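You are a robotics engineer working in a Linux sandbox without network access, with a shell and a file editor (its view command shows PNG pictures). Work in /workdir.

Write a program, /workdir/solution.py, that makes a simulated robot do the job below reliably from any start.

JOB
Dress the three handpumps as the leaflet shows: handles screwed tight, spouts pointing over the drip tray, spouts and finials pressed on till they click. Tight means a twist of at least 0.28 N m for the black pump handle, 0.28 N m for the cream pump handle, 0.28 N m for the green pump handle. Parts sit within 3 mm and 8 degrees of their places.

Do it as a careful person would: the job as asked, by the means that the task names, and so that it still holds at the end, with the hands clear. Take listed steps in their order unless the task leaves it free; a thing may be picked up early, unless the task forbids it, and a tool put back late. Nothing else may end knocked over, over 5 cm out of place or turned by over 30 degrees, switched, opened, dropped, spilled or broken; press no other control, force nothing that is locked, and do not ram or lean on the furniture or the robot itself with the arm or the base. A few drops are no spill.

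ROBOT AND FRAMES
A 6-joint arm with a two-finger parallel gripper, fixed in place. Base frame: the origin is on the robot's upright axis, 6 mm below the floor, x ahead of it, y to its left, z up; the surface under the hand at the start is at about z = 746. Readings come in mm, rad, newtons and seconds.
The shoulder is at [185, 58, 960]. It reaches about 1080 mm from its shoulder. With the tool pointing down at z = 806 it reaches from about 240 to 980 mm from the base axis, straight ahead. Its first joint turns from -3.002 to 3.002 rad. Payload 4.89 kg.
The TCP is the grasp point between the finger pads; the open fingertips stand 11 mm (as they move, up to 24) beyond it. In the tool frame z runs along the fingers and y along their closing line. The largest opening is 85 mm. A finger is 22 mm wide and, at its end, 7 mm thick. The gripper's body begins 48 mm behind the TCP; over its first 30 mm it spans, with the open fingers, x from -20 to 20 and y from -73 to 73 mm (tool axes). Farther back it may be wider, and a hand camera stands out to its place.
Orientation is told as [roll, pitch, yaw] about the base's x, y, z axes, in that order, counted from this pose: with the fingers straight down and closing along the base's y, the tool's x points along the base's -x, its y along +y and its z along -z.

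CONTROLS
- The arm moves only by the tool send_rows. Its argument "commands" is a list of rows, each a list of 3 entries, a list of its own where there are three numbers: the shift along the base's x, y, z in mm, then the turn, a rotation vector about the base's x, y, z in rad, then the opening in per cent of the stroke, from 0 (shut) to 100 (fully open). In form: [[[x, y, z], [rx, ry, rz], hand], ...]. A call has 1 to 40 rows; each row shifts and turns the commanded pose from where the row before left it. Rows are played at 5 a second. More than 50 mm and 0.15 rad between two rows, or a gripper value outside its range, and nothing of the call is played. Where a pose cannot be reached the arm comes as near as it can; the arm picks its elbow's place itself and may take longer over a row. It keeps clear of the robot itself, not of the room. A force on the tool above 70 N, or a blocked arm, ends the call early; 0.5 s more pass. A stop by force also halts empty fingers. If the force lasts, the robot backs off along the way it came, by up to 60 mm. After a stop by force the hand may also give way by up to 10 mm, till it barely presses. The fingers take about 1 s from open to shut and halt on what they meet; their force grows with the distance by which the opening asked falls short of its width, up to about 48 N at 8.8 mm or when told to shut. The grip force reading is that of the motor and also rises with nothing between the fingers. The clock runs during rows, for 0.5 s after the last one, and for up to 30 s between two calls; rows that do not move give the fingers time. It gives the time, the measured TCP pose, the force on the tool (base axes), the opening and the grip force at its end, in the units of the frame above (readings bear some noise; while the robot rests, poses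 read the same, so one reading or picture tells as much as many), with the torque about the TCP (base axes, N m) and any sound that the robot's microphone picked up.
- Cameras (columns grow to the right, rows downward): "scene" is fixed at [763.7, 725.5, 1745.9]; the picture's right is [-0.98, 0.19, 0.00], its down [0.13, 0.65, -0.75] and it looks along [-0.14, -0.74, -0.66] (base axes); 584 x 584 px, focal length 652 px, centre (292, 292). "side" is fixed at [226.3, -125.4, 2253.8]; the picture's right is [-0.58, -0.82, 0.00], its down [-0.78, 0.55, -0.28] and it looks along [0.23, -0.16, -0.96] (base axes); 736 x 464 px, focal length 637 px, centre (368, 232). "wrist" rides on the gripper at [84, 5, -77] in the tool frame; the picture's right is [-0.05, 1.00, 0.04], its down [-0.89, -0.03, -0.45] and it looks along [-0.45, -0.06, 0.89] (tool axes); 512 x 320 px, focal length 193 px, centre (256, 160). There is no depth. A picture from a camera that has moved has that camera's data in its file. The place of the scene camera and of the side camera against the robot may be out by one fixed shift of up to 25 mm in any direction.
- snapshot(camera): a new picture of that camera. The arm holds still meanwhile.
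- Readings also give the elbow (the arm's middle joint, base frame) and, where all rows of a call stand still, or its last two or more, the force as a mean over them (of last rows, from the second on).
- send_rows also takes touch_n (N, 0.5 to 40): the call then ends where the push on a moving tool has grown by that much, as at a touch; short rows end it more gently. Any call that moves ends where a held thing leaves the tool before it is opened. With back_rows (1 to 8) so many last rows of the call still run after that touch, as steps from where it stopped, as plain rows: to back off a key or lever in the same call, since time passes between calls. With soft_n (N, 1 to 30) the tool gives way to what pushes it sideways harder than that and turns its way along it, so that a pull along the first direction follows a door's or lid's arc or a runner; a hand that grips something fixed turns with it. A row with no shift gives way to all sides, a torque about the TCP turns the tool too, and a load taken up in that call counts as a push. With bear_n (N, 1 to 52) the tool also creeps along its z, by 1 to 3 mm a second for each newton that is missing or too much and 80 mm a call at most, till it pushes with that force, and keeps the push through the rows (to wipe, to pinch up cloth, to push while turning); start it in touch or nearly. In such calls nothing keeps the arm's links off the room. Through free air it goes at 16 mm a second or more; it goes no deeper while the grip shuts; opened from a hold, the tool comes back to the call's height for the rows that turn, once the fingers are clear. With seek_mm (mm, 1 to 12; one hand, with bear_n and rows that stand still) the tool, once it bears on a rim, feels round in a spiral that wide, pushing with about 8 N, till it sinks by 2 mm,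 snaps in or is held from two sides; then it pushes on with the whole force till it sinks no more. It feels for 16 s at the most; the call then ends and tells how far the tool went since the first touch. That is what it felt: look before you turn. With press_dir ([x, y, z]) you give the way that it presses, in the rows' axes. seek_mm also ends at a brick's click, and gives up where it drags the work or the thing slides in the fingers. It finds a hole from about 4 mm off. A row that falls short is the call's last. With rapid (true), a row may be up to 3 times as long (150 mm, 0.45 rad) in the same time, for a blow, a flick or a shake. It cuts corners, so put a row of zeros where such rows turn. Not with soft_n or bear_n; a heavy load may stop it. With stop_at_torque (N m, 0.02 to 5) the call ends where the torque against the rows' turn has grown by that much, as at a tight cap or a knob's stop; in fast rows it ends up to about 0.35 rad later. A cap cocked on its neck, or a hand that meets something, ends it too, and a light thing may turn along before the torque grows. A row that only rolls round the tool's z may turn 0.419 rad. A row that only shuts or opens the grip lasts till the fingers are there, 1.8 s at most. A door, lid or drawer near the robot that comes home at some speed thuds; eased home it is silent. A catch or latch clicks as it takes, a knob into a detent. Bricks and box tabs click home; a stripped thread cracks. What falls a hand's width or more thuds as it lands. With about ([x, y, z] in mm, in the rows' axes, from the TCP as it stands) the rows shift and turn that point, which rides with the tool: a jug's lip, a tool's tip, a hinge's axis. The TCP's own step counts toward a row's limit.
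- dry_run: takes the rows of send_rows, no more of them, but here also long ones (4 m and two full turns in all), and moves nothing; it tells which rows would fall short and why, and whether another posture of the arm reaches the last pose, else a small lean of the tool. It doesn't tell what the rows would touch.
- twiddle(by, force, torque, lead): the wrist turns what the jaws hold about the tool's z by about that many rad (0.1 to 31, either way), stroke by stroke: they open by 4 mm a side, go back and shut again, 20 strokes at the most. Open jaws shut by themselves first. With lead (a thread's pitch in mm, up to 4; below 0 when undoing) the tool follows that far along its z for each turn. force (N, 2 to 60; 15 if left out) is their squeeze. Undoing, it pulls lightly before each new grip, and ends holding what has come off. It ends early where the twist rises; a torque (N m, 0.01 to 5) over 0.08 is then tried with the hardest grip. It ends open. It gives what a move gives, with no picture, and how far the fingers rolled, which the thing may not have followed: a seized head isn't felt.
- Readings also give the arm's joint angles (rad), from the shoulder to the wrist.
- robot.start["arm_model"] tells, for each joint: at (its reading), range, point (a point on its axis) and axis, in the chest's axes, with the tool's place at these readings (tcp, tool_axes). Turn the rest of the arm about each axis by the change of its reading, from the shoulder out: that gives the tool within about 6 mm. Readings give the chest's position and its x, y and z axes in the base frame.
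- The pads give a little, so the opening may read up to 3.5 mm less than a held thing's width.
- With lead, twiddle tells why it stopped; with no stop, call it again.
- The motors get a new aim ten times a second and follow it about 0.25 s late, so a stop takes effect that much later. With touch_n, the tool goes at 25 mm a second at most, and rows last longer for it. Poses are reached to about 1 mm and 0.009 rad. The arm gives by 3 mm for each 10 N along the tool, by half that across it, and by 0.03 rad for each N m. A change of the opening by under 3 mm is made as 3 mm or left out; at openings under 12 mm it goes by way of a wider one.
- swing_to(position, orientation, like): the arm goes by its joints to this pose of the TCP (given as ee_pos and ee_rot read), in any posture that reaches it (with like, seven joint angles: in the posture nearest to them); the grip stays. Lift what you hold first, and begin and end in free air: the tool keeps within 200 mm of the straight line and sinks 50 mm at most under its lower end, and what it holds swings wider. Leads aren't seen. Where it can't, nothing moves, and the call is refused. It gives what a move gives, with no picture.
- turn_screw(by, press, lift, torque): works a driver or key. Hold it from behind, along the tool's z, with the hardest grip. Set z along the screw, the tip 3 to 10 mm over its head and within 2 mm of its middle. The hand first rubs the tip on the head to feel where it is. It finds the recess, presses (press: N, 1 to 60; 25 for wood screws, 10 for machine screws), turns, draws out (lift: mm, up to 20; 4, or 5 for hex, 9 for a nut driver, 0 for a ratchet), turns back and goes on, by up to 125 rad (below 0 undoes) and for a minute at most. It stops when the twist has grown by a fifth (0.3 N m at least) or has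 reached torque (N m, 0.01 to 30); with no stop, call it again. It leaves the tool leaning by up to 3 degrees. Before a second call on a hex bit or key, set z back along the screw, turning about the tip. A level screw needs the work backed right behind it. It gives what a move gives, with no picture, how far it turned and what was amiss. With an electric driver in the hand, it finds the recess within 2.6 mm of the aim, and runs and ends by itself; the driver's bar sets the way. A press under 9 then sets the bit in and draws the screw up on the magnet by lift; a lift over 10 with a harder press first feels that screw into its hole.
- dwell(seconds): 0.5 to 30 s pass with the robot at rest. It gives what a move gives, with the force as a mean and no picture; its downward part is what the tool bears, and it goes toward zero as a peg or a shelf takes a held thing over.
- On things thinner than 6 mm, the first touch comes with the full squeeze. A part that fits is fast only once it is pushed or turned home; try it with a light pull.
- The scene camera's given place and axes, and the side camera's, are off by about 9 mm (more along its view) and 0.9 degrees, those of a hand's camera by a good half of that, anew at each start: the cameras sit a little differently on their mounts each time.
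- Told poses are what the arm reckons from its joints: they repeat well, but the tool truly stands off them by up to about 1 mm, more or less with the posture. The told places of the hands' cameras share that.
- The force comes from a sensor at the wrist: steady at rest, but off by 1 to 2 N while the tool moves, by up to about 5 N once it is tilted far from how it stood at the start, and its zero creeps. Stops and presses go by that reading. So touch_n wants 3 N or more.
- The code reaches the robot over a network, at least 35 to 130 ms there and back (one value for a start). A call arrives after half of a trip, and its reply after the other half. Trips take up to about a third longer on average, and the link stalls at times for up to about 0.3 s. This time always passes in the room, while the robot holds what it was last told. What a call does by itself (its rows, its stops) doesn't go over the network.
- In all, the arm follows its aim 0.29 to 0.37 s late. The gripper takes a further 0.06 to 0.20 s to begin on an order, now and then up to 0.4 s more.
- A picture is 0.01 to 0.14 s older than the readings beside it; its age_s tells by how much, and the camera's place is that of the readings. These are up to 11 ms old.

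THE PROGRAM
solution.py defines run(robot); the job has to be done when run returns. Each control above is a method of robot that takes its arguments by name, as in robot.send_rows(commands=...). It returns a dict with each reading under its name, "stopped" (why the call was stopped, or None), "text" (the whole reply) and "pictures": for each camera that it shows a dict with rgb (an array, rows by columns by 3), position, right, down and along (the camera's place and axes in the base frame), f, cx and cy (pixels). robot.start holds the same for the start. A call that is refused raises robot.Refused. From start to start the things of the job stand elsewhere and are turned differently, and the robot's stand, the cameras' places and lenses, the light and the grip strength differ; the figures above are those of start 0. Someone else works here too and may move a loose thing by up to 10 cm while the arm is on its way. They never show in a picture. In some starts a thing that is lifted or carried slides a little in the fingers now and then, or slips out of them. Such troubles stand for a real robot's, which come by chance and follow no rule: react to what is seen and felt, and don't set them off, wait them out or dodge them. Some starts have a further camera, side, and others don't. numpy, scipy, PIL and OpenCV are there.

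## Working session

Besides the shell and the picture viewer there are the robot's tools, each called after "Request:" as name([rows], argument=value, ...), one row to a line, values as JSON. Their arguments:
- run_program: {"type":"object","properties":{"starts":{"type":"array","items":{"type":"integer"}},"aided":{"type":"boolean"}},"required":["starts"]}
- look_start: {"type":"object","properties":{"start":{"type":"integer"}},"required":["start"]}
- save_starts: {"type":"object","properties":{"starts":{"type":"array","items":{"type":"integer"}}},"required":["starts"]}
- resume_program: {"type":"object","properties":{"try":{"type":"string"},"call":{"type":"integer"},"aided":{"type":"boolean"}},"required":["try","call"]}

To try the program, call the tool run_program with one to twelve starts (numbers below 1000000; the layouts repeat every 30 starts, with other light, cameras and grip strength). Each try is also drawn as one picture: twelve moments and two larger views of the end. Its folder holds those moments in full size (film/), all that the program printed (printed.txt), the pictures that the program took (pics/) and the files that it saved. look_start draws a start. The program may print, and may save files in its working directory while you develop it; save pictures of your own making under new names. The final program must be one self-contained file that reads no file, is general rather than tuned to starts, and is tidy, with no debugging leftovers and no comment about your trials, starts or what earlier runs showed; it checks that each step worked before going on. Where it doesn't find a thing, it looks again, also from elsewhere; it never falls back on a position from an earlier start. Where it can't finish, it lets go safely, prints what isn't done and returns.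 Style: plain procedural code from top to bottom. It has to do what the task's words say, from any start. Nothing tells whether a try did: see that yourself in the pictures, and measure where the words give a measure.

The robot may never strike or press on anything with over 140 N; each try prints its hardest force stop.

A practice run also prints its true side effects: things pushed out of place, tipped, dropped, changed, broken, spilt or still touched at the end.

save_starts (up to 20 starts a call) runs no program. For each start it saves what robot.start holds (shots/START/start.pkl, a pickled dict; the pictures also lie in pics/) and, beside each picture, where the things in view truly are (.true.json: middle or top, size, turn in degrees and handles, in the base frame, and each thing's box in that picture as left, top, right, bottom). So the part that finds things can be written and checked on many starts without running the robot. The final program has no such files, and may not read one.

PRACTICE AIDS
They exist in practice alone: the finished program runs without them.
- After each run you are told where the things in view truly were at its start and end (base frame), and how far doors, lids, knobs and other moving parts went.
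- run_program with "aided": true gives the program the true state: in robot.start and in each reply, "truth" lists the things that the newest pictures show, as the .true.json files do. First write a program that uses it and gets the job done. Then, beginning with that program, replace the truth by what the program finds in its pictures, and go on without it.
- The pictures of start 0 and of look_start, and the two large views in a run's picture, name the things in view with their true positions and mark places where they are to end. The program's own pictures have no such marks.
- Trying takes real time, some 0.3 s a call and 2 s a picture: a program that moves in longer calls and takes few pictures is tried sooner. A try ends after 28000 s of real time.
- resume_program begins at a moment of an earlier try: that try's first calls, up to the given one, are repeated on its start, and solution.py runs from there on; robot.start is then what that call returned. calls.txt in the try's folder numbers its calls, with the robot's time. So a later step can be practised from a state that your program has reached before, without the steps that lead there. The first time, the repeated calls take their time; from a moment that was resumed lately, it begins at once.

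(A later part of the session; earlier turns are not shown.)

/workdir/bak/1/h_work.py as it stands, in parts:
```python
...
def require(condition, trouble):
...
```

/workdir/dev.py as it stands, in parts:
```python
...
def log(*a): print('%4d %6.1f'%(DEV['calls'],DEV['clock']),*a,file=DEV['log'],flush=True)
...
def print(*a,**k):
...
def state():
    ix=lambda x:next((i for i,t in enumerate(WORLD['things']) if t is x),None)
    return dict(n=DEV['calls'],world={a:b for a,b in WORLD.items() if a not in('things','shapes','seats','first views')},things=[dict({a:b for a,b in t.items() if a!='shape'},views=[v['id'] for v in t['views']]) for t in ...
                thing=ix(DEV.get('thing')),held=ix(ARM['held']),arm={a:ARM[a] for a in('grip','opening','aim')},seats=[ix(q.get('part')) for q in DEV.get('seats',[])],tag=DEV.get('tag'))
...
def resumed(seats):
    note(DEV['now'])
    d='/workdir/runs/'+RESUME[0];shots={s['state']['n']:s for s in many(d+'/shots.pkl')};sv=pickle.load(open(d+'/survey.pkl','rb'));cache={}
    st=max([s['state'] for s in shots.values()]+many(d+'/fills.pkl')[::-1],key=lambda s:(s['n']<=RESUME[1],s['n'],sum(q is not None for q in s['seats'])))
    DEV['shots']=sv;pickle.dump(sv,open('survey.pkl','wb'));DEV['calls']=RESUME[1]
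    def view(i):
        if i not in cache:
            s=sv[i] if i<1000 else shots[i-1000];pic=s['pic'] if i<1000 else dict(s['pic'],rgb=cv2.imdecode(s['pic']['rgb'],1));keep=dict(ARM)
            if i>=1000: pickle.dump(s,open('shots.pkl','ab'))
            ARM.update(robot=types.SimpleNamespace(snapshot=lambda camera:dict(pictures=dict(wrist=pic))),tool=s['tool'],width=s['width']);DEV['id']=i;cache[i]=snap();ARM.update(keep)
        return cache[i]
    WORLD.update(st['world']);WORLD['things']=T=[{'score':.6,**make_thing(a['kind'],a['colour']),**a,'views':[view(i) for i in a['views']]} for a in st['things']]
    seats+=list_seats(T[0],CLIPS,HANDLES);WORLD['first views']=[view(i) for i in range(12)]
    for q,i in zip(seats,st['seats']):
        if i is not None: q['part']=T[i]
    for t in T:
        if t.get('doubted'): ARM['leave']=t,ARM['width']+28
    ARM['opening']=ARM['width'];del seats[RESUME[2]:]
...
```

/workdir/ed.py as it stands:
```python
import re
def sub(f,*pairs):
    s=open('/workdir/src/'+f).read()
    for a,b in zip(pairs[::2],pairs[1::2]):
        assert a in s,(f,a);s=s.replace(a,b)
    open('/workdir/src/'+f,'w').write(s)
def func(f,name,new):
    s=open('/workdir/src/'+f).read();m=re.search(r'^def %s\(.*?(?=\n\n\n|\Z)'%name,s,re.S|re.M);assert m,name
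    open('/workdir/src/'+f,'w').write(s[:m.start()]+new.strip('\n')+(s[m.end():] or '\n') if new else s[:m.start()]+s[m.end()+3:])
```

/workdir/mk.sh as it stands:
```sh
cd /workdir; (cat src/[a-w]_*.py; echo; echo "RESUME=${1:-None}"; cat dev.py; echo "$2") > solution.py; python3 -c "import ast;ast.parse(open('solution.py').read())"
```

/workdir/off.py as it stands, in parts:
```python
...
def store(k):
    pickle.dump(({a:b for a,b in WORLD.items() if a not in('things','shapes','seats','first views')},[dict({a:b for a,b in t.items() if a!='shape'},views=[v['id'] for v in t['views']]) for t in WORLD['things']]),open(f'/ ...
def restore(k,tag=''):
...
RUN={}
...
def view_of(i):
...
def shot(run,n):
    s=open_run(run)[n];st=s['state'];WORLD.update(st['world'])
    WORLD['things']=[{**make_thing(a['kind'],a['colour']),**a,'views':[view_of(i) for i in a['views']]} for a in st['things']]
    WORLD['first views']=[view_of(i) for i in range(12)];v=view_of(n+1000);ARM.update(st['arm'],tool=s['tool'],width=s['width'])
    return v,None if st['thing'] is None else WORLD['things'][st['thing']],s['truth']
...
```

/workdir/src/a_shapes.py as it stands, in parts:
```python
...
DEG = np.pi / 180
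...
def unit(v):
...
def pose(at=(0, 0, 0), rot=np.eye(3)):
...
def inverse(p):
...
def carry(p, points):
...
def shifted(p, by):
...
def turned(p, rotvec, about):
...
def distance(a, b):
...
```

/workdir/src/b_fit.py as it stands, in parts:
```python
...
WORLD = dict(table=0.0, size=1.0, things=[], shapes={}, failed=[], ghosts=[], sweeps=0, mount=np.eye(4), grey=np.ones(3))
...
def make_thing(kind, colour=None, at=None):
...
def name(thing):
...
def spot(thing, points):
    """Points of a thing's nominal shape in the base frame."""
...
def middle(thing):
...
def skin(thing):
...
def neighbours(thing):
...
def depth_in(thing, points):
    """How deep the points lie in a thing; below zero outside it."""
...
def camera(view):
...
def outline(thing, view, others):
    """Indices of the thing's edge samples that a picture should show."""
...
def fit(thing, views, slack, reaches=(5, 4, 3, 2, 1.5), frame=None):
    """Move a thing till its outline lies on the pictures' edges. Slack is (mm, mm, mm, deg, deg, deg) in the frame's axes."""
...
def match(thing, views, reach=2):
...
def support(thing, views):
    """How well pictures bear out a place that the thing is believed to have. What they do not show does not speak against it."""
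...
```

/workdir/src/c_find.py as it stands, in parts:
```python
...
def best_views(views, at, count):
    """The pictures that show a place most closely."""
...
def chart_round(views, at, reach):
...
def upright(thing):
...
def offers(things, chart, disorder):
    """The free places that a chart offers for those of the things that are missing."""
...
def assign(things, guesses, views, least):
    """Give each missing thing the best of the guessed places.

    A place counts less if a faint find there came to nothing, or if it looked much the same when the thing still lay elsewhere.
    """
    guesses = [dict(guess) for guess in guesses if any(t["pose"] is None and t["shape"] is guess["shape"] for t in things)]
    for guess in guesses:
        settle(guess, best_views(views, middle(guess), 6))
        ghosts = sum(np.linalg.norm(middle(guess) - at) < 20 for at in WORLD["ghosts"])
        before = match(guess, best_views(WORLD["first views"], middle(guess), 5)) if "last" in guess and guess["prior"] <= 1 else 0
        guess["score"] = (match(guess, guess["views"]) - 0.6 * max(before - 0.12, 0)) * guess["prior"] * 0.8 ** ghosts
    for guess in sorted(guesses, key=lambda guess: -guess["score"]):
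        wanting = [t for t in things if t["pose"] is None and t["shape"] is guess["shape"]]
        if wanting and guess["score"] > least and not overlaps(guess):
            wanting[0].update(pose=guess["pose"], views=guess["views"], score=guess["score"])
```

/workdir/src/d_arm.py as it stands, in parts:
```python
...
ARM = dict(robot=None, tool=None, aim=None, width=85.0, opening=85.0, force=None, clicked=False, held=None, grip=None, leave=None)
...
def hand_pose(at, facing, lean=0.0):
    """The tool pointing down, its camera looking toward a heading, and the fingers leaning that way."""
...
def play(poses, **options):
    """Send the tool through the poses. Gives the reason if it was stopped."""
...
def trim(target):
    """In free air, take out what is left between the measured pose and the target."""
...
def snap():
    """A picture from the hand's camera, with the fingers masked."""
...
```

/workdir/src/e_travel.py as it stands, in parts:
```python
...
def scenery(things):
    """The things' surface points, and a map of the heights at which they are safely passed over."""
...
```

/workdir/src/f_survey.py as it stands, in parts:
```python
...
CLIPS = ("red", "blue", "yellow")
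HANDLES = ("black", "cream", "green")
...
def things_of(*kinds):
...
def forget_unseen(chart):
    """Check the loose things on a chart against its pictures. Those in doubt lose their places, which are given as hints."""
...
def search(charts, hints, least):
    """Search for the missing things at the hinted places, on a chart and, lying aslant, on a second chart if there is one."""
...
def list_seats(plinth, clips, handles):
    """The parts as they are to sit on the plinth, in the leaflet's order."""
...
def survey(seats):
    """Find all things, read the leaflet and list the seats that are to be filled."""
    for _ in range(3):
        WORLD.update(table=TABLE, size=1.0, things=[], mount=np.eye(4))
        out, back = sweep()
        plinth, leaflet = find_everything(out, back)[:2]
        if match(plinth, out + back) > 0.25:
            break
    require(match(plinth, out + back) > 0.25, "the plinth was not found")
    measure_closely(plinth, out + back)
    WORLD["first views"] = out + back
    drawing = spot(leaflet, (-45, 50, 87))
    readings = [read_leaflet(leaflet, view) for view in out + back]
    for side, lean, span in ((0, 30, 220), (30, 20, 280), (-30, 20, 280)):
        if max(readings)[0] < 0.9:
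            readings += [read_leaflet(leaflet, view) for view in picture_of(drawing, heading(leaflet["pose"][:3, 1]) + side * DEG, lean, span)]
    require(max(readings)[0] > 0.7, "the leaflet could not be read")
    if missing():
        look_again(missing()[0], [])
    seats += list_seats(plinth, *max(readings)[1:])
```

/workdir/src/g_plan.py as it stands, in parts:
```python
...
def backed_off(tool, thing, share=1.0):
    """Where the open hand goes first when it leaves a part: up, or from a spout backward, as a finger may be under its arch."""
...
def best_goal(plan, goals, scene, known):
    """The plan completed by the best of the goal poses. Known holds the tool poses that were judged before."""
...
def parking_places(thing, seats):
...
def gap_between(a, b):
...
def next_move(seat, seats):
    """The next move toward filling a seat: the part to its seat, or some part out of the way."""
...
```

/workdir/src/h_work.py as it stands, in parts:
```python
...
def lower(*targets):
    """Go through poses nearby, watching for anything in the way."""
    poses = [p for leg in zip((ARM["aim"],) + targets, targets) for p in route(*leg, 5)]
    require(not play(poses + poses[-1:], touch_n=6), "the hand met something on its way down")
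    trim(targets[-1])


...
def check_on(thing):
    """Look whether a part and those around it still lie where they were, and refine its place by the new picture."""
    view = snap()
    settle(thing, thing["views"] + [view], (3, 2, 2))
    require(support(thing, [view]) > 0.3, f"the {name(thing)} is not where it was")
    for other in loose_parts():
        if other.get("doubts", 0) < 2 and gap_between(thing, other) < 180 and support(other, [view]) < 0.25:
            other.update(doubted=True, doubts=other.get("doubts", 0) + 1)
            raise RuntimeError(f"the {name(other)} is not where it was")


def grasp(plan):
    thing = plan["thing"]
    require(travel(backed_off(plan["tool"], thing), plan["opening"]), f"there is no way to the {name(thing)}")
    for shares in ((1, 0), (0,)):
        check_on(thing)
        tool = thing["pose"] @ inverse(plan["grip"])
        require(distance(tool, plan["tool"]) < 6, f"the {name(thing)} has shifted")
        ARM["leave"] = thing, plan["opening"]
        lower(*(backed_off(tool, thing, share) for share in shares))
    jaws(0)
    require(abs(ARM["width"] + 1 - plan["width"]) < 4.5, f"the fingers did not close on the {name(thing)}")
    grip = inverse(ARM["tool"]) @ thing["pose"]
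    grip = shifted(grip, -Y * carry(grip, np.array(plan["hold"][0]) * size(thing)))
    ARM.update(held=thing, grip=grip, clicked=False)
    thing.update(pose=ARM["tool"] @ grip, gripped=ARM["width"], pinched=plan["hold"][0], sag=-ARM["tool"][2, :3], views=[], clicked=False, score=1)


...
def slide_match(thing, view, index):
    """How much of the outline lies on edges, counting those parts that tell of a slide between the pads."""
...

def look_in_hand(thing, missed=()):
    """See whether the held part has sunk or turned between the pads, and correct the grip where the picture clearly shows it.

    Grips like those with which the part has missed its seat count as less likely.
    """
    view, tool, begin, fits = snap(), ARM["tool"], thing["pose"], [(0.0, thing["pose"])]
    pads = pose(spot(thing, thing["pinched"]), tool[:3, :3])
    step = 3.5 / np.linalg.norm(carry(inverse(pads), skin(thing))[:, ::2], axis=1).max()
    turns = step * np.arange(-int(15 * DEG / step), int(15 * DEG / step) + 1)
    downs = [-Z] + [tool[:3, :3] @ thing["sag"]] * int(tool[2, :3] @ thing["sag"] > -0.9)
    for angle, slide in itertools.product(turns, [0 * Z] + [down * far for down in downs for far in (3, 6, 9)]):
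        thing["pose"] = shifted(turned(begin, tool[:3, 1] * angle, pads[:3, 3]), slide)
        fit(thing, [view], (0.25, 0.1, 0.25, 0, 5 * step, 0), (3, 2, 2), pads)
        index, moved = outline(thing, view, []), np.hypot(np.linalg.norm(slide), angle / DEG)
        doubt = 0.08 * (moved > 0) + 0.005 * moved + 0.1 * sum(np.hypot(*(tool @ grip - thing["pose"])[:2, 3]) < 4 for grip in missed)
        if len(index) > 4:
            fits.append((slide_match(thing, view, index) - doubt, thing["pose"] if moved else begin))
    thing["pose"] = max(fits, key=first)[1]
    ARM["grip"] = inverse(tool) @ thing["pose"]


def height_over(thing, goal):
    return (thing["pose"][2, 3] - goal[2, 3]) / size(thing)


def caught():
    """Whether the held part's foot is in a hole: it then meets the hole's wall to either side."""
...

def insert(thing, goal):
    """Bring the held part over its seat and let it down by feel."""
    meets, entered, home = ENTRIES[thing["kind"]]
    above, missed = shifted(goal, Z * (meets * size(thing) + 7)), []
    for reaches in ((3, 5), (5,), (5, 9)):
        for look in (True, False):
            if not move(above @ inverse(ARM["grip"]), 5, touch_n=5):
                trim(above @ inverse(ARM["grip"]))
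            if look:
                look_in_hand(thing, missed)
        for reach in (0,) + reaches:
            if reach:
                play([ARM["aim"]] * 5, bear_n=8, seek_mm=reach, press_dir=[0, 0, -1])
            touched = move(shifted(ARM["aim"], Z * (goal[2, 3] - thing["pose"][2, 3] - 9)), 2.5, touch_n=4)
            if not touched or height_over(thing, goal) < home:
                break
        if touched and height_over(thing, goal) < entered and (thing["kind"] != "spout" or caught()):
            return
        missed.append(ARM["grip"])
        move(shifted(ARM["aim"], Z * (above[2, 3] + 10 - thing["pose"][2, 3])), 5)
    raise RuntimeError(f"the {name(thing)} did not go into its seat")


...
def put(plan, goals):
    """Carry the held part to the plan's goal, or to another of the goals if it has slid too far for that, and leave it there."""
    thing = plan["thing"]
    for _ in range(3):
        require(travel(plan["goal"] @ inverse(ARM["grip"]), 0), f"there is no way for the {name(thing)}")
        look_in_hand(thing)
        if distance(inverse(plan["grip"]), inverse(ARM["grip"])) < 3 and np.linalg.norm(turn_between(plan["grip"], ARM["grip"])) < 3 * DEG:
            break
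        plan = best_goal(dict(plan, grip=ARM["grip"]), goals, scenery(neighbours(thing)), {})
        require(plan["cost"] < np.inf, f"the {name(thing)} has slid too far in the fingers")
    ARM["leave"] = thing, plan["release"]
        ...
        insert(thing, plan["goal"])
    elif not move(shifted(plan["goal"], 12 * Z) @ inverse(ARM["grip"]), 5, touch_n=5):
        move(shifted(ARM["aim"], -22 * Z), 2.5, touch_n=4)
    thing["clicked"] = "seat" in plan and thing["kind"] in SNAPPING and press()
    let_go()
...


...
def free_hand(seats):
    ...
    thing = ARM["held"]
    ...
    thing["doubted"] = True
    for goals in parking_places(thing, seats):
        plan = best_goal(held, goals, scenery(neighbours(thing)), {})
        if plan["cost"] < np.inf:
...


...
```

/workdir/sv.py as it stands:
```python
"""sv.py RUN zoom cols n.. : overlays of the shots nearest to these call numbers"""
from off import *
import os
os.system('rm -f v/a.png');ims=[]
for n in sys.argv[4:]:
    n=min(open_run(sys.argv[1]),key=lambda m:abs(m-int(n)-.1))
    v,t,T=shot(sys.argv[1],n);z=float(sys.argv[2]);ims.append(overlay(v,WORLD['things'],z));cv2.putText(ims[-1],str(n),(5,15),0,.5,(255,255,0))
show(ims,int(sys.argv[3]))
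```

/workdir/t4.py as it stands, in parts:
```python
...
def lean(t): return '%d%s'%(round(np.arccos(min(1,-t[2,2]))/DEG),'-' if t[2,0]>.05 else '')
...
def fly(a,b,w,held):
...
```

```bash
cd /workdir && export OMP_NUM_THREADS=1 OPENBLAS_NUM_THREADS=1; cat > t10.py <<'E'
"""plan simulation from recorded states with a fallen spout"""
from t4 import *
def go(seats,upto):
    out=[];cur=hand_pose([500,-300,1100],0);t0=time.time()
    for seat in seats[:upto]:
        for n in range(5):
            if 'part' in seat: break
            p=next_move(seat,seats)
            if p['cost']==np.inf: out.append('FAIL '+name(seat));return out
            t=p['thing'];f=fly(cur,backed_off(p['tool'],t),p['opening'],None);cur=p['goal']@inverse(p['grip']);f+=fly(p['tool'],cur,p['width'],t)
            out.append('%s%s c%.0f %s/%s %s%s'%('' if 'seat' in p else 'ASIDE(%.0f) '%(np.arccos(p['goal'][2,2])/DEG),name(t),p['cost'],lean(p['tool']),lean(cur),p['hold'][0][1:],f))
            t['pose']=p['goal']
            if 'seat' in p: t['mounted']=True;seat['part']=t
        else: out.append('LOOP');return out
    return out+['%.0fs'%(time.time()-t0)]
if __name__=='__main__':
  for a in sys.argv[1:]:
    run,ns=a.split(':');ns=eval(ns);v,t,T=shot(run,ns[0]);V=[view_of(1000+m) for m in ns];P=WORLD['things'][0];WORLD.update(failed=[],ghosts=[])
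    seats=list_seats(P,CLIPS,HANDLES)
    for q,i in zip(seats,RUN['shots'][ns[0]]['state']['seats']):
        if i is not None: q['part']=WORLD['things'][i]
    sp=[q for q in things_of('spout') if not q.get('mounted')]
    d=min(sp,key=lambda q:-1 if q['pose'] is None else 0 if not upright(q) else match(q,V));d['pose']=None;d['last']=0
    at=np.mean([carry(camera(v),340*unit(Z-.15*Y)) for v in V],0);ch=chart_round(V,at,240);search([ch,ch],[],.3)
    print(a,middle(d),d['pose'][2,:3],'%.2f'%d['score'],' | '.join(go(seats,5)),flush=True)
E
python3 t10.py 022_start0:124,126,128 022_start0:221,223,225 > v/o1.txt 2>&1 & python3 t10.py 020_start12:212,214,216; wait; cat v/o1.txt
```

```text
020_start12:212,214,216 [ 654.37 -564.47  754.95] [-1.   -0.01 -0.06] 0.59 spout c9 39/39 (0, 38) | ASIDE(90) spout c25 0/3 (64, 108) | ASIDE(nan) spout c21 51-/39 (0, 90) | spout c10 39/39 (0, 38) | 80s
022_start0:124,126,128 [ 295.75 -727.14  796.26] [-0.16 -0.98 -0.07] 0.39 spout c14 0/1 (0, 135) | spout c33 28-/70 (0, 120) | 39s
022_start0:221,223,225 [ 309.63 -714.22  771.06] [-0.84 -0.53 -0.1 ] 0.39 spout c10 24/24 (0, 38) | ASIDE(0) spout c26 33-/63 (0, 56) | spout c10 24/24 (0, 38) | 51s/workdir/t10.py:11: RuntimeWarning: invalid value encountered in arccos
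  out.append('%s%s c%.0f %s/%s %s%s'%('' if 'seat' in p else 'ASIDE(%.0f) '%(np.arccos(p['goal'][2,2])/DEG),name(t),p['cost'],lean(p['tool']),lean(cur),p['hold'][0][1:],f))
```

```bash
cd /workdir && sed -i "s/np.arccos(p\['goal'\]\[2,2\])/np.arccos(min(1,p['goal'][2,2]))/" t10.py; sh mk.sh "('020_start0',119,5)"; cat > ls.sh <<'E'
grep -hE "PLAN|REVIEW|PRINT|FILL|INSERTED|SLID|snap|INSPECT" /workdir/runs/$1/log.txt | sed "s/  */ /g;s/'//g" | cut -c1-${2:-150}
E
```

```text
(no output)
```

Request:
resume_program(try="020_start0", call=119, aided=true)

```text
start 0: the program ran to its end; ended at 1134 s after 301 calls; force stops 0; side effects: none; picture: runs/023_start0/film.png
truly, at the start (base frame, mm): drip tray middle [467.0, -302.0, 756.0], turned 40.0 degrees; drip grid middle [458.0, -592.0, 760.0], turned -41.0 degrees; pillar collar middle [632.0, -89.0, 753.0], turned -122.0 degrees; red pump clip middle [231.0, -382.0, 781.0], turned 67.0 degrees; handle ferrule middle [662.0, 51.0, 759.0], turned 115.0 degrees; pillar collar middle [522.0, -86.0, 753.0], turned -132.0 degrees; blue pump clip middle [184.0, -548.0, 781.0], turned -93.0 degrees; handle ferrule middle [830.0, -344.0, 759.0], turned -92.0 degrees; pillar collar middle [1009.0, -313.0, 753.0], turned -149.0 degrees; yellow pump clip middle [338.0, -672.0, 781.0], turned 63.0 degrees; handle ferrule middle [756.0, -273.0, 759.0], turned -44.0 degrees; black pump handle middle [670.0, -136.0, 761.0], turned 157.0 degrees; brass finial middle [315.0, -320.0, 760.0], turned -7.0 degrees; swan neck spout middle [165.0, -645.0, 840.0], turned -127.0 degrees; cream pump handle middle [670.0, 21.0, 761.0], turned -79.0 degrees; brass finial middle [805.0, -232.0, 760.0], turned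 100.0 degrees
truly, at the end (base frame, mm): drip tray middle [625.0, -447.0, 762.0], turned -130.0 degrees; drip grid middle [626.0, -448.0, 770.0], turned 50.0 degrees; pillar collar middle [632.0, -89.0, 753.0], turned -122.0 degrees; red pump clip middle [231.0, -382.0, 781.0], turned 67.0 degrees; handle ferrule middle [662.0, 51.0, 759.0], turned 115.0 degrees; pillar collar middle [522.0, -86.0, 753.0], turned -132.0 degrees; blue pump clip middle [184.0, -548.0, 781.0], turned -93.0 degrees; handle ferrule middle [830.0, -344.0, 759.0], turned -92.0 degrees; pillar collar middle [1009.0, -313.0, 753.0], turned -149.0 degrees; yellow pump clip middle [338.0, -672.0, 781.0], turned 63.0 degrees; handle ferrule middle [756.0, -273.0, 759.0], turned -44.0 degrees; black pump handle middle [670.0, -136.0, 761.0], turned 157.0 degrees; brass finial middle [315.0, -320.0, 760.0], turned -7.0 degrees; swan neck spout middle [666.0, -347.0, 856.0], turned -131.0 degrees; cream pump handle middle [670.0, 21.0, 761.0], turned -79.0 degrees; brass finial middle [805.0, -232.0, 760.0], turned 100.0 degrees
Trouble: the spout is not where it was.
Trouble: the spout slipped out of the fingers.
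Trouble: the hand met something on its way down.
Trouble: the spout did not go into its seat.
Trouble: the spout did not go into its seat.
Trouble: there is no place to set the spout down.
Trouble: there is no place to set the spout down.
Trouble: there is no place to set the spout down.
Trouble: there is no place to set the spout down.
Trouble: there is no place to set the spout down.
Trouble: there is no place to set the spout down.
Not done: spout.
plinth [ 536.7 -373.3  746.5] yaw -130.1 s 0.953 real 1105
```

```bash
cd /workdir && sh ls.sh 023_start0 | head -50
```

```text
 119 0.0 FILL tray (0, 120.8, 4)
 119 0.0 FILL grid (0, 120.8, 6)
 119 0.0 FILL spout (-110, 55, 30.5)
 119 0.0 FILL spout (0, 55, 30.5)
 160 368.9 REVIEW [(spout, [295.0, -727.0, 797.0], 0.43)]
 160 368.9 PLAN spout seat c14 0/1 hold (0, 0, 135) open 28/26 r 794 cpu 20
 182 436.4 INSERTED spout [-0.4 -0.6 0.4] [-0.3 0.1 0.3]
 187 442.7 . (3, array([-0.2, 0.4, -5. ])) p [575.9, -406.7, 911.1] F [-6.8, 5.3, 46.5] T [0.28, -0.15, -0.12] w 9.5 snap 
 191 447.8 FILL spout (110, 55, 30.5)
 191 447.8 PLAN spout seat c33 28-/70 hold (0, 0, 120) open 28/26 r 799 cpu 23
 194 476.4 PRINT Trouble: the spout is not where it was.
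 233 569.6 REVIEW [(spout, [283.0, -753.0, 765.0], 0.42)]
 233 569.6 PLAN spout ASIDE c30 24-/61 hold (0, 0, 56) open 19/26 r 795 cpu 33
 241 621.4 PRINT Trouble: the spout slipped out of the fingers.
 282 714.1 REVIEW [(spout, [284.0, -753.0, 765.0], 0.42)]
 282 714.1 PLAN spout ASIDE c32 24-/62 hold (0, 0, 90) open 19/26 r 809 cpu 31
 285 756.4 PRINT Trouble: the hand met something on its way down.
 327 852.5 REVIEW []
 327 852.5 PLAN spout ASIDE c33 24-/62 hold (0, 0, 56) open 19/26 r 793 cpu 32
 351 933.7 SLID spout [-3.2 -0. 5.6] 
 375 1005.5 INSERTED spout [10.1 6. 33.3] [ 0.2 0.3 -1.5]
 375 1005.5 PRINT Trouble: the spout did not go into its seat.
 394 1047.9 SLID spout [-1.3 -0. 2.2] 
 409 1103.4 INSERTED spout [ 8.8 3.2 33.7] [-0.2 -0.3 0.7]
 409 1103.4 PRINT Trouble: the spout did not go into its seat.
 409 1103.4 PRINT Trouble: there is no place to set the spout down.
 409 1103.4 PRINT Trouble: there is no place to set the spout down.
 409 1103.4 PRINT Trouble: there is no place to set the spout down.
 409 1103.4 PRINT Trouble: there is no place to set the spout down.
 409 1103.4 PRINT Trouble: there is no place to set the spout down.
 409 1103.4 PRINT Trouble: there is no place to set the spout down.
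 419 1130.7 INSPECT [(tray, 0.62), (grid, 0.55), (spout, 0.59), (spout, 0.56)]
 420 1134.5 PRINT Not done: spout.
```

```bash
cd /workdir && export OMP_NUM_THREADS=1 OPENBLAS_NUM_THREADS=1; python3 lg.py 023_start0 235 241 | cut -c1-180;  python3 lg.py 023_start0 284 285 | cut -c1-180; python3 lg.py 023_start0 329 356 | cut -c1-180; python3 sv.py 023_start0 1.5 2 238 332 341 351
```

```text
 235 611.6 . (8, array([-30.8, -32.5, -0.3])) p [270.3, -779.4, 862.9] F [-0.7, 0.5, 0.4] T [-0.07, -0.09, 0.03] w 18.4 
 236 611.6 check spout moved(tool) [-0.3 -0.1 0.3] [-0.1 0.4 -0.1] edge 0.55 paint 0.83 
 237 616.5 . (21, array([-16.1, 7.9, -87.8])) {touch_n: 6} p [253.2, -771.3, 774.8] F [-1.4, 0.2, 0.5] T [-0.04, -0.19, -0.01] w 18.4 
 238 616.5 check spout moved(tool) [-0.2 0.1 0.2] [-0. 0.1 -0. ] edge 0.56 paint 0.75 
 239 617.7 . (2, array([ 0.4, 0.3, -0.1])) {touch_n: 6} p [253.5, -770.9, 774.6] F [-0.9, -0.3, 0.6] T [0.0, -0.13, -0.02] w 18.4 
 240 619.1 . (2, array([0., 0., 0.])) p [253.5, -770.9, 774.6] F [-0.9, 0.2, 0.4] T [-0.03, -0.11, 0.0] w 9.5 
 241 621.4 . (8, array([ 0., 0., 30.])) p [254.1, -770.8, 804.9] F [-0.8, 0.0, 0.1] T [-0.03, -0.1, -0.02] w 0.0 stopped in row 8: the held thing left the tool; the commanded pose 
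 241 621.4 PRINT Trouble: the spout slipped out of the fingers.
 284 751.4 check spout moved(tool) [-0.4 0.1 0.4] [ 0.1 -0.1 -0.1] edge 0.62 paint 0.85 
 285 756.4 . (21, array([-15.9, 8.6, -88.3])) {touch_n: 6} p [272.2, -779.7, 778.9] F [-1.0, 0.5, 1.1] T [-0.1, -0.11, 0.03] w 18.4 stopped in row 21: the force on the tool changed
 285 756.4 PRINT Trouble: the hand met something on its way down.
 329 894.5 . (8, array([-30.8, -32.3, -0.4])) p [268.1, -777.2, 862.9] F [-0.7, 0.7, 0.6] T [-0.12, -0.11, 0.03] w 18.7 
 330 894.5 check spout moved(tool) [-0.2 0. 0. ] [-0.3 0.3 -0.4] edge 0.57 paint 0.83 
 331 899.4 . (21, array([-15.8, 8.4, -88.2])) {touch_n: 6} p [252.1, -769.6, 774.5] F [-0.9, 0.4, 0.8] T [-0.09, -0.14, 0.01] w 18.7 
 332 899.4 check spout moved(tool) [-0. 0.1 0. ] [-0.2 0.1 -0.1] edge 0.57 paint 0.73 
 333 900.6 . (2, array([ 0.4, -0. , -0. ])) {touch_n: 6} p [252.1, -769.6, 774.5] F [-0.8, 0.2, 0.9] T [-0.08, -0.14, 0.02] w 18.7 
 334 902.2 . (2, array([0., 0., 0.])) p [252.2, -769.4, 774.3] F [-1.1, 0.8, 0.8] T [-0.06, -0.21, 0.04] w 9.5 
 335 904.5 . (8, array([ 0., 0., 30.])) p [251.9, -770.0, 805.0] F [-0.9, 0.0, -0.7] T [-0.03, -0.09, -0.02] w 9.5 
 336 905.7 . (3, array([ 0. , 0. , 59.3])) p [252.7, -769.5, 864.3] F [-0.8, 0.2, -0.6] T [-0.06, -0.08, -0.01] w 9.5 
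 337 912.4 . (30, array([-95.8, 136.1, 33.1])) p [156.0, -634.0, 897.5] F [-2.0, 0.2, -0.5] T [-0.04, -0.2, 0.03] w 9.5 
 338 912.4 inhand spout moved(tool) [0. 0. 0.] [0. 0. 0.] edge 0.57 paint 0.91 
 339 915.8 . (12, array([ 0., 0., -53.])) {touch_n: 5} p [156.3, -634.3, 844.3] F [-1.7, 0.7, -0.3] T [-0.1, -0.17, 0.1] w 9.5 
 340 916.9 . (2, array([-0. , 0.8, -0.3])) {touch_n: 6} p [156.3, -632.9, 844.2] F [-2.3, 1.4, -0.1] T [-0.15, -0.26, 0.17] w 9.5 
 341 916.9 inhand spout moved(tool) [0. 0. 0.] [0. 0. 0.] edge 0.58 paint 0.88 
 342 918.2 . (2, array([-0. , -0.6, -0.2])) {touch_n: 5} p [156.3, -632.9, 844.1] F [-2.0, 0.8, -0.5] T [-0.08, -0.18, 0.11] w 9.5 
 343 920.0 . (15, array([ 0. , 0. , -32.9])) {touch_n: 4} p [156.4, -633.1, 835.6] F [-1.7, 0.9, 1.1] T [-0.11, -0.21, 0.12] w 9.5 stopped in row 6: the force on the tool changed b
 344 925.0 . (5, array([0., 0., 0.])) {bear_n: 8, seek_mm: 3, press_dir: [0, 0, -1]} p [155.8, -632.4, 820.6] F [-2.0, 0.8, 0.4] T [-0.12, -0.23, 0.14] w 9.5 stopped in row 5: it s
 345 926.0 . (5, array([ 0. , 0. , -9.6])) {touch_n: 4} p [155.8, -632.4, 820.6] F [-1.7, 0.6, 0.7] T [-0.11, -0.17, 0.16] w 9.5 stopped in row 2: the force on the tool changed by 
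 346 927.9 . (6, array([-2.9, -6.4, 1. ])) {touch_n: 4} p [153.0, -638.6, 821.8] F [-2.1, 1.6, -0.3] T [-0.11, -0.16, 0.16] w 9.5 
 347 929.1 . (3, array([ 2.9, 6.4, -1. ])) p [155.9, -633.1, 820.5] F [-1.9, 0.6, -0.1] T [-0.09, -0.18, 0.08] w 9.5 
 348 930.2 . (2, array([0., 0., 0.])) p [155.8, -633.1, 820.5] F [-1.9, 0.7, 0.2] T [-0.09, -0.2, 0.08] w 9.5 
 349 932.4 . (8, array([ 0. , 0. , 33.2])) p [155.5, -632.7, 853.0] F [-2.3, 0.7, -0.8] T [-0.05, -0.15, 0.07] w 9.5 
 350 933.7 . (3, array([ 0.5, -1.1, -9.9])) {touch_n: 5} p [156.2, -633.8, 843.5] F [-1.9, 1.2, 0.4] T [-0.16, -0.29, 0.15] w 9.5 
 351 933.7 SLID spout [-3.2 -0. 5.6] 
 351 933.7 inhand spout moved(tool) [-3.2 -0. 5.6] [-0. 7.5 0. ] edge 0.68 paint 0.90 
 352 935.1 . (2, array([ 3.4, -1.2, -1.9])) {touch_n: 5} p [159.5, -634.4, 841.8] F [-1.9, 1.3, -0.7] T [-0.1, -0.14, 0.19] w 9.5 
 353 936.1 . (2, array([ 0.1, -0.6, -0.2])) {touch_n: 6} p [159.2, -635.4, 841.5] F [-1.7, 1.7, -0.4] T [-0.12, -0.16, 0.24] w 9.5 
 354 937.8 . (14, array([ 0. , 0. , -32.5])) {touch_n: 4} p [159.3, -635.3, 833.3] F [-1.8, 0.6, 0.7] T [-0.12, -0.15, 0.12] w 9.5 stopped in row 6: the force on the tool changed b
 355 955.1 . (5, array([0., 0., 0.])) {bear_n: 8, seek_mm: 5, press_dir: [0, 0, -1]} p [164.9, -636.8, 827.1] F [-0.1, 8.5, 8.3] T [0.09, -0.27, 0.07] w 9.5 
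 356 956.1 . (9, array([ 0. , 0. , -18.4])) {touch_n: 4} p [164.6, -637.2, 827.3] F [-1.5, 4.1, 2.7] T [-0.14, -0.24, 0.15] w 9.5 stopped in row 3: the force on the tool changed by
```

View /workdir/v/a.png

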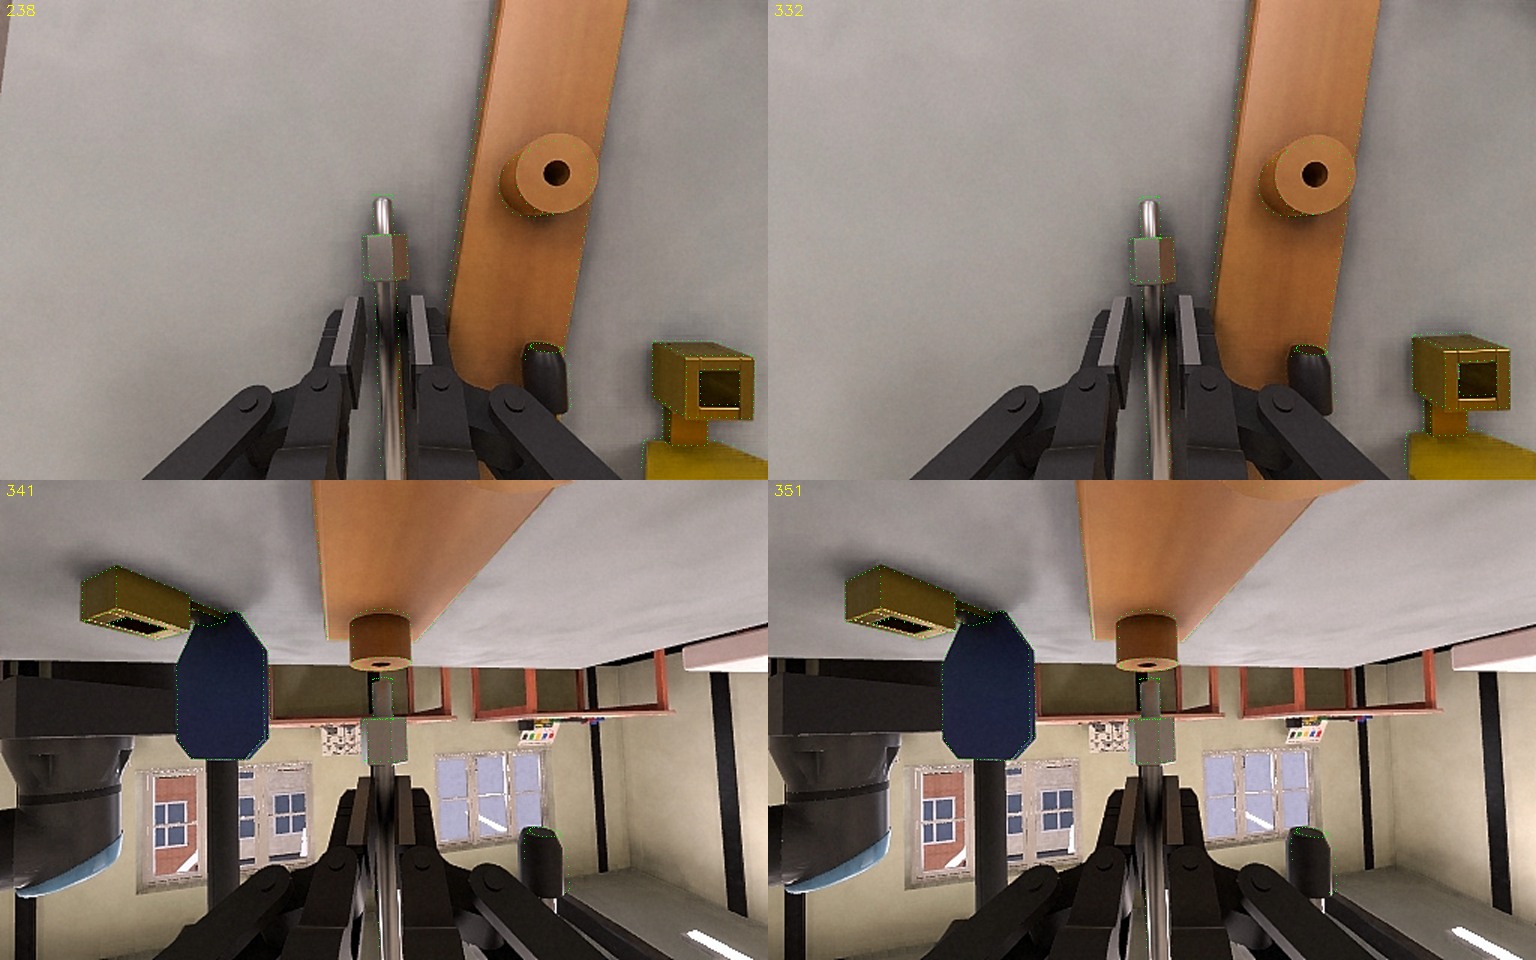

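```bash
cd /workdir && export OMP_NUM_THREADS=1 OPENBLAS_NUM_THREADS=1; python3 - <<'E'
from ed import *
func('h_work.py','look_in_hand','''
def look_in_hand(thing, missed=()):
    """See whether the held part has sunk or turned between the pads, and correct the grip where the picture clearly shows it.

    Grips like those with which the part has missed its seat count as less likely.
    """
    view, tool = snap(), ARM["tool"]
    taken = dict(thing, pose=tool @ thing["taken"])
    pads = pose(spot(taken, thing["pinched"]), tool[:3, :3])
    step = 3.5 / np.linalg.norm(carry(inverse(pads), skin(taken))[:, ::2], axis=1).max()
    turns = step * np.arange(-int(15 * DEG / step), int(15 * DEG / step) + 1)
    downs = [-Z] + [tool[:3, :3] @ thing["sag"]] * int(tool[2, :3] @ thing["sag"] > -0.9)
    guesses, fits = [(0.0, taken["pose"]), (0.02, thing["pose"])], [(-0.2, thing["pose"])]
    for angle, slide in itertools.product(turns, [0 * Z] + [down * far for down in downs for far in (3, 6, 9)]):
        thing["pose"] = shifted(turned(taken["pose"], tool[:3, 1] * angle, pads[:3, 3]), slide)
        fit(thing, [view], (0.25, 0.1, 0.25, 0, 5 * step, 0), (3, 2, 2), pads)
        moved = np.hypot(np.linalg.norm(slide), angle / DEG)
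        guesses.append((0.08 + 0.005 * moved, thing["pose"]) if moved else (0.0, thing["pose"]))
    for doubt, thing["pose"] in guesses:
        index = outline(thing, view, [])
        misses = sum(np.hypot(*(tool @ grip - thing["pose"])[:2, 3]) < 4 for grip in missed)
        if len(index) > 4:
            fits.append((slide_match(thing, view, index) - doubt - 0.05 * misses, thing["pose"] if doubt else taken["pose"]))
    thing["pose"] = max(fits, key=first)[1]
    ARM["grip"] = inverse(tool) @ thing["pose"]
''')
sub('h_work.py','''    require(not play(poses + poses[-1:], touch_n=6), "the hand met something on its way down")
    trim(targets[-1])
''','''    if play(poses + poses[-1:], touch_n=6):
        require(distance(ARM["tool"], targets[-1]) < 2, "the hand met something on its way down")
    else:
        trim(targets[-1])
''',
'''gripped=ARM["width"], pinched''','''taken=grip, gripped=ARM["width"], pinched''',
'''    require(support(thing, [view]) > 0.3, f"the {name(thing)} is not where it was")
''','''    require(support(thing, [view]) > 0.3, f"the {name(thing)} is not where it was")
    thing["score"] = max(thing["score"], match(thing, [view], 3))
''',
'''def insert(thing, goal):
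    """Bring the held part over its seat and let it down by feel."""
''','''def insert(thing, goal):
    """Bring the held part over its seat and let it down by feel."""
    socket = thing["kind"] == "spout" and gap_between(things_of("plinth")[0], dict(thing, pose=goal)) < 3
''','''(thing["kind"] != "spout" or caught())''','''(not socket or caught())''',
'''-22 * Z), 2.5''','''-40 * Z), 2.5''',
'''    for goals in parking_places(thing, seats):
        plan = best_goal(held, goals, scenery(neighbours(thing)), {})''','''    for rise, rests in itertools.product((0, 5, 14), parking_places(thing, seats)):
        goals = [shifted(rest, Z * rise) for rest in rests]
        plan = best_goal(held, goals, scenery(neighbours(thing)), {})''')
sub('h_work.py','''gap_between(things_of("plinth")[0], dict(thing, pose=goal)) < 3''','''depth_in(things_of("plinth")[0], goal[None, :3, 3])[0] > 0''')
E
cat > t11.py <<'E'
"""false-positive scores of phantom parts in recorded local looks"""
from off import *
for a in sys.argv[1:]:
    run,n=a.split(':');n=int(n);v,t,T=shot(run,n);ns=[m for m in RUN['shots'] if n-6<m<=n][-3:];V=[view_of(1000+m) for m in ns];WORLD['ghosts']=[]
    for q in WORLD['things']: q.setdefault('score',.6)
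    d=[q for q in WORLD['things'] if q.get('doubted')][0];ch=chart_round(V,middle(d),240);d['last']=0
    search([ch,ch],forget_unseen(ch),.3);out=['%s %.2f |'%(name(d),d['score'] if d['pose'] is not None else -1)]
    for kind,col in (('spout',None),('collar',None),('ferrule',None),('finial',None),('clip','red'),('clip','yellow'),('handle','black')):
        p=dict(make_thing(kind,col),last=0);assign([p],offers([p],ch,1)+offers([p],ch,2),V,.05);out.append('%s %.2f'%(name(p),p.get('score',0)))
    print(a,' '.join(out),flush=True)
E
python3 t11.py 020_start0:127 020_start12:53 020_start25:511 > v/o1.txt 2>&1 & python3 t11.py 020_start12:216 020_start9:86 020_start9:110; wait; cat v/o1.txt
```

```text
020_start12:216 spout 0.58 | spout 0.35 collar 0.30 ferrule 0.25 finial 0.31 red clip 0.19 yellow clip 0.14 black handle 0.25
020_start9:86 finial 0.79 | spout 0.21 collar 0.37 ferrule 0.37 finial 0.28 red clip 0.18 yellow clip 0.29 black handle 0.18
020_start9:110 cream handle 0.90 | spout 0.25 collar 0.26 ferrule 0.32 finial 0.23 red clip 0.19 yellow clip 0.25 black handle 0.22
020_start0:127 spout 0.40 | spout 0.19 collar 0.30 ferrule 0.29 finial 0.31 red clip 0.28 yellow clip 0.26 black handle 0.21
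020_start12:53 ferrule 0.43 | spout 0.32 collar 0.30 ferrule 0.32 finial 0.28 red clip 0.25 yellow clip 0.20 black handle 0.16
020_start25:511 green handle 0.39 | spout 0.20 collar 0.30 ferrule 0.27 finial 0.23 red clip 0.27 yellow clip 0.16 black handle 0.12
```

```bash
cd /workdir && export OMP_NUM_THREADS=1 OPENBLAS_NUM_THREADS=1; python3 - <<'E'
from ed import *
sub('c_find.py','''        before = match(guess, best_views(WORLD["first views"], middle(guess), 5)) if "last" in guess and guess["prior"] <= 1 else 0
''','''        moved = "last" in guess and all(t["shape"] is not guess["shape"] or np.linalg.norm(middle(t) - middle(guess)) > 25 for t in WORLD["first finds"])
        before = match(guess, best_views(WORLD["first views"], middle(guess), 5)) if moved and guess["prior"] <= 1 else 0
''')
sub('f_survey.py','''    WORLD["first views"] = out + back
''','''    WORLD["first views"], WORLD["first finds"] = out + back, [dict(thing) for thing in neighbours(None)]
''')
s=open('dev.py').read()
s=s.replace("'first views')},things=","'first views','first finds')},firsts=[(t['kind'],t['colour'],t['pose']) for t in WORLD.get('first finds',[])],things=")
s=s.replace("WORLD['first views']=[view(i) for i in range(12)]","WORLD['first views']=[view(i) for i in range(12)];WORLD['first finds']=[make_thing(*a) for a in st.get('firsts',[])]")
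open('dev.py','w').write(s)
s=open('off.py').read()
s=s.replace("'first views')","'first views','first finds')").replace("WORLD['first views']=[view_of","WORLD['first finds']=[make_thing(*a) for a in st.get('firsts',[])];WORLD['first views']=[view_of")
open('off.py','w').write(s)
E
grep -c "first finds" dev.py off.py src/*.py; sed -n '/^def look_in_hand/,/^def press/p' src/h_work.py | grep -n "taken\|socket" | head
sh mk.sh; mkdir -p bak/4; cp src/* dev.py bak/4/
```

```text
dev.py:2
off.py:2
src/a_shapes.py:0
src/b_fit.py:0
src/c_find.py:1
src/d_arm.py:0
src/e_travel.py:0
src/f_survey.py:1
src/g_plan.py:0
src/h_work.py:0
7:    taken = dict(thing, pose=tool @ thing["taken"])
8:    pads = pose(spot(taken, thing["pinched"]), tool[:3, :3])
9:    step = 3.5 / np.linalg.norm(carry(inverse(pads), skin(taken))[:, ::2], axis=1).max()
12:    guesses, fits = [(0.0, taken["pose"]), (0.02, thing["pose"])], [(-0.2, thing["pose"])]
14:        thing["pose"] = shifted(turned(taken["pose"], tool[:3, 1] * angle, pads[:3, 3]), slide)
22:            fits.append((slide_match(thing, view, index) - doubt - 0.05 * misses, thing["pose"] if doubt else taken["pose"]))
42:    socket = thing["kind"] == "spout" and depth_in(things_of("plinth")[0], goal[None, :3, 3])[0] > 0
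57:        if touched and height_over(thing, goal) < entered and (not socket or caught()):
```

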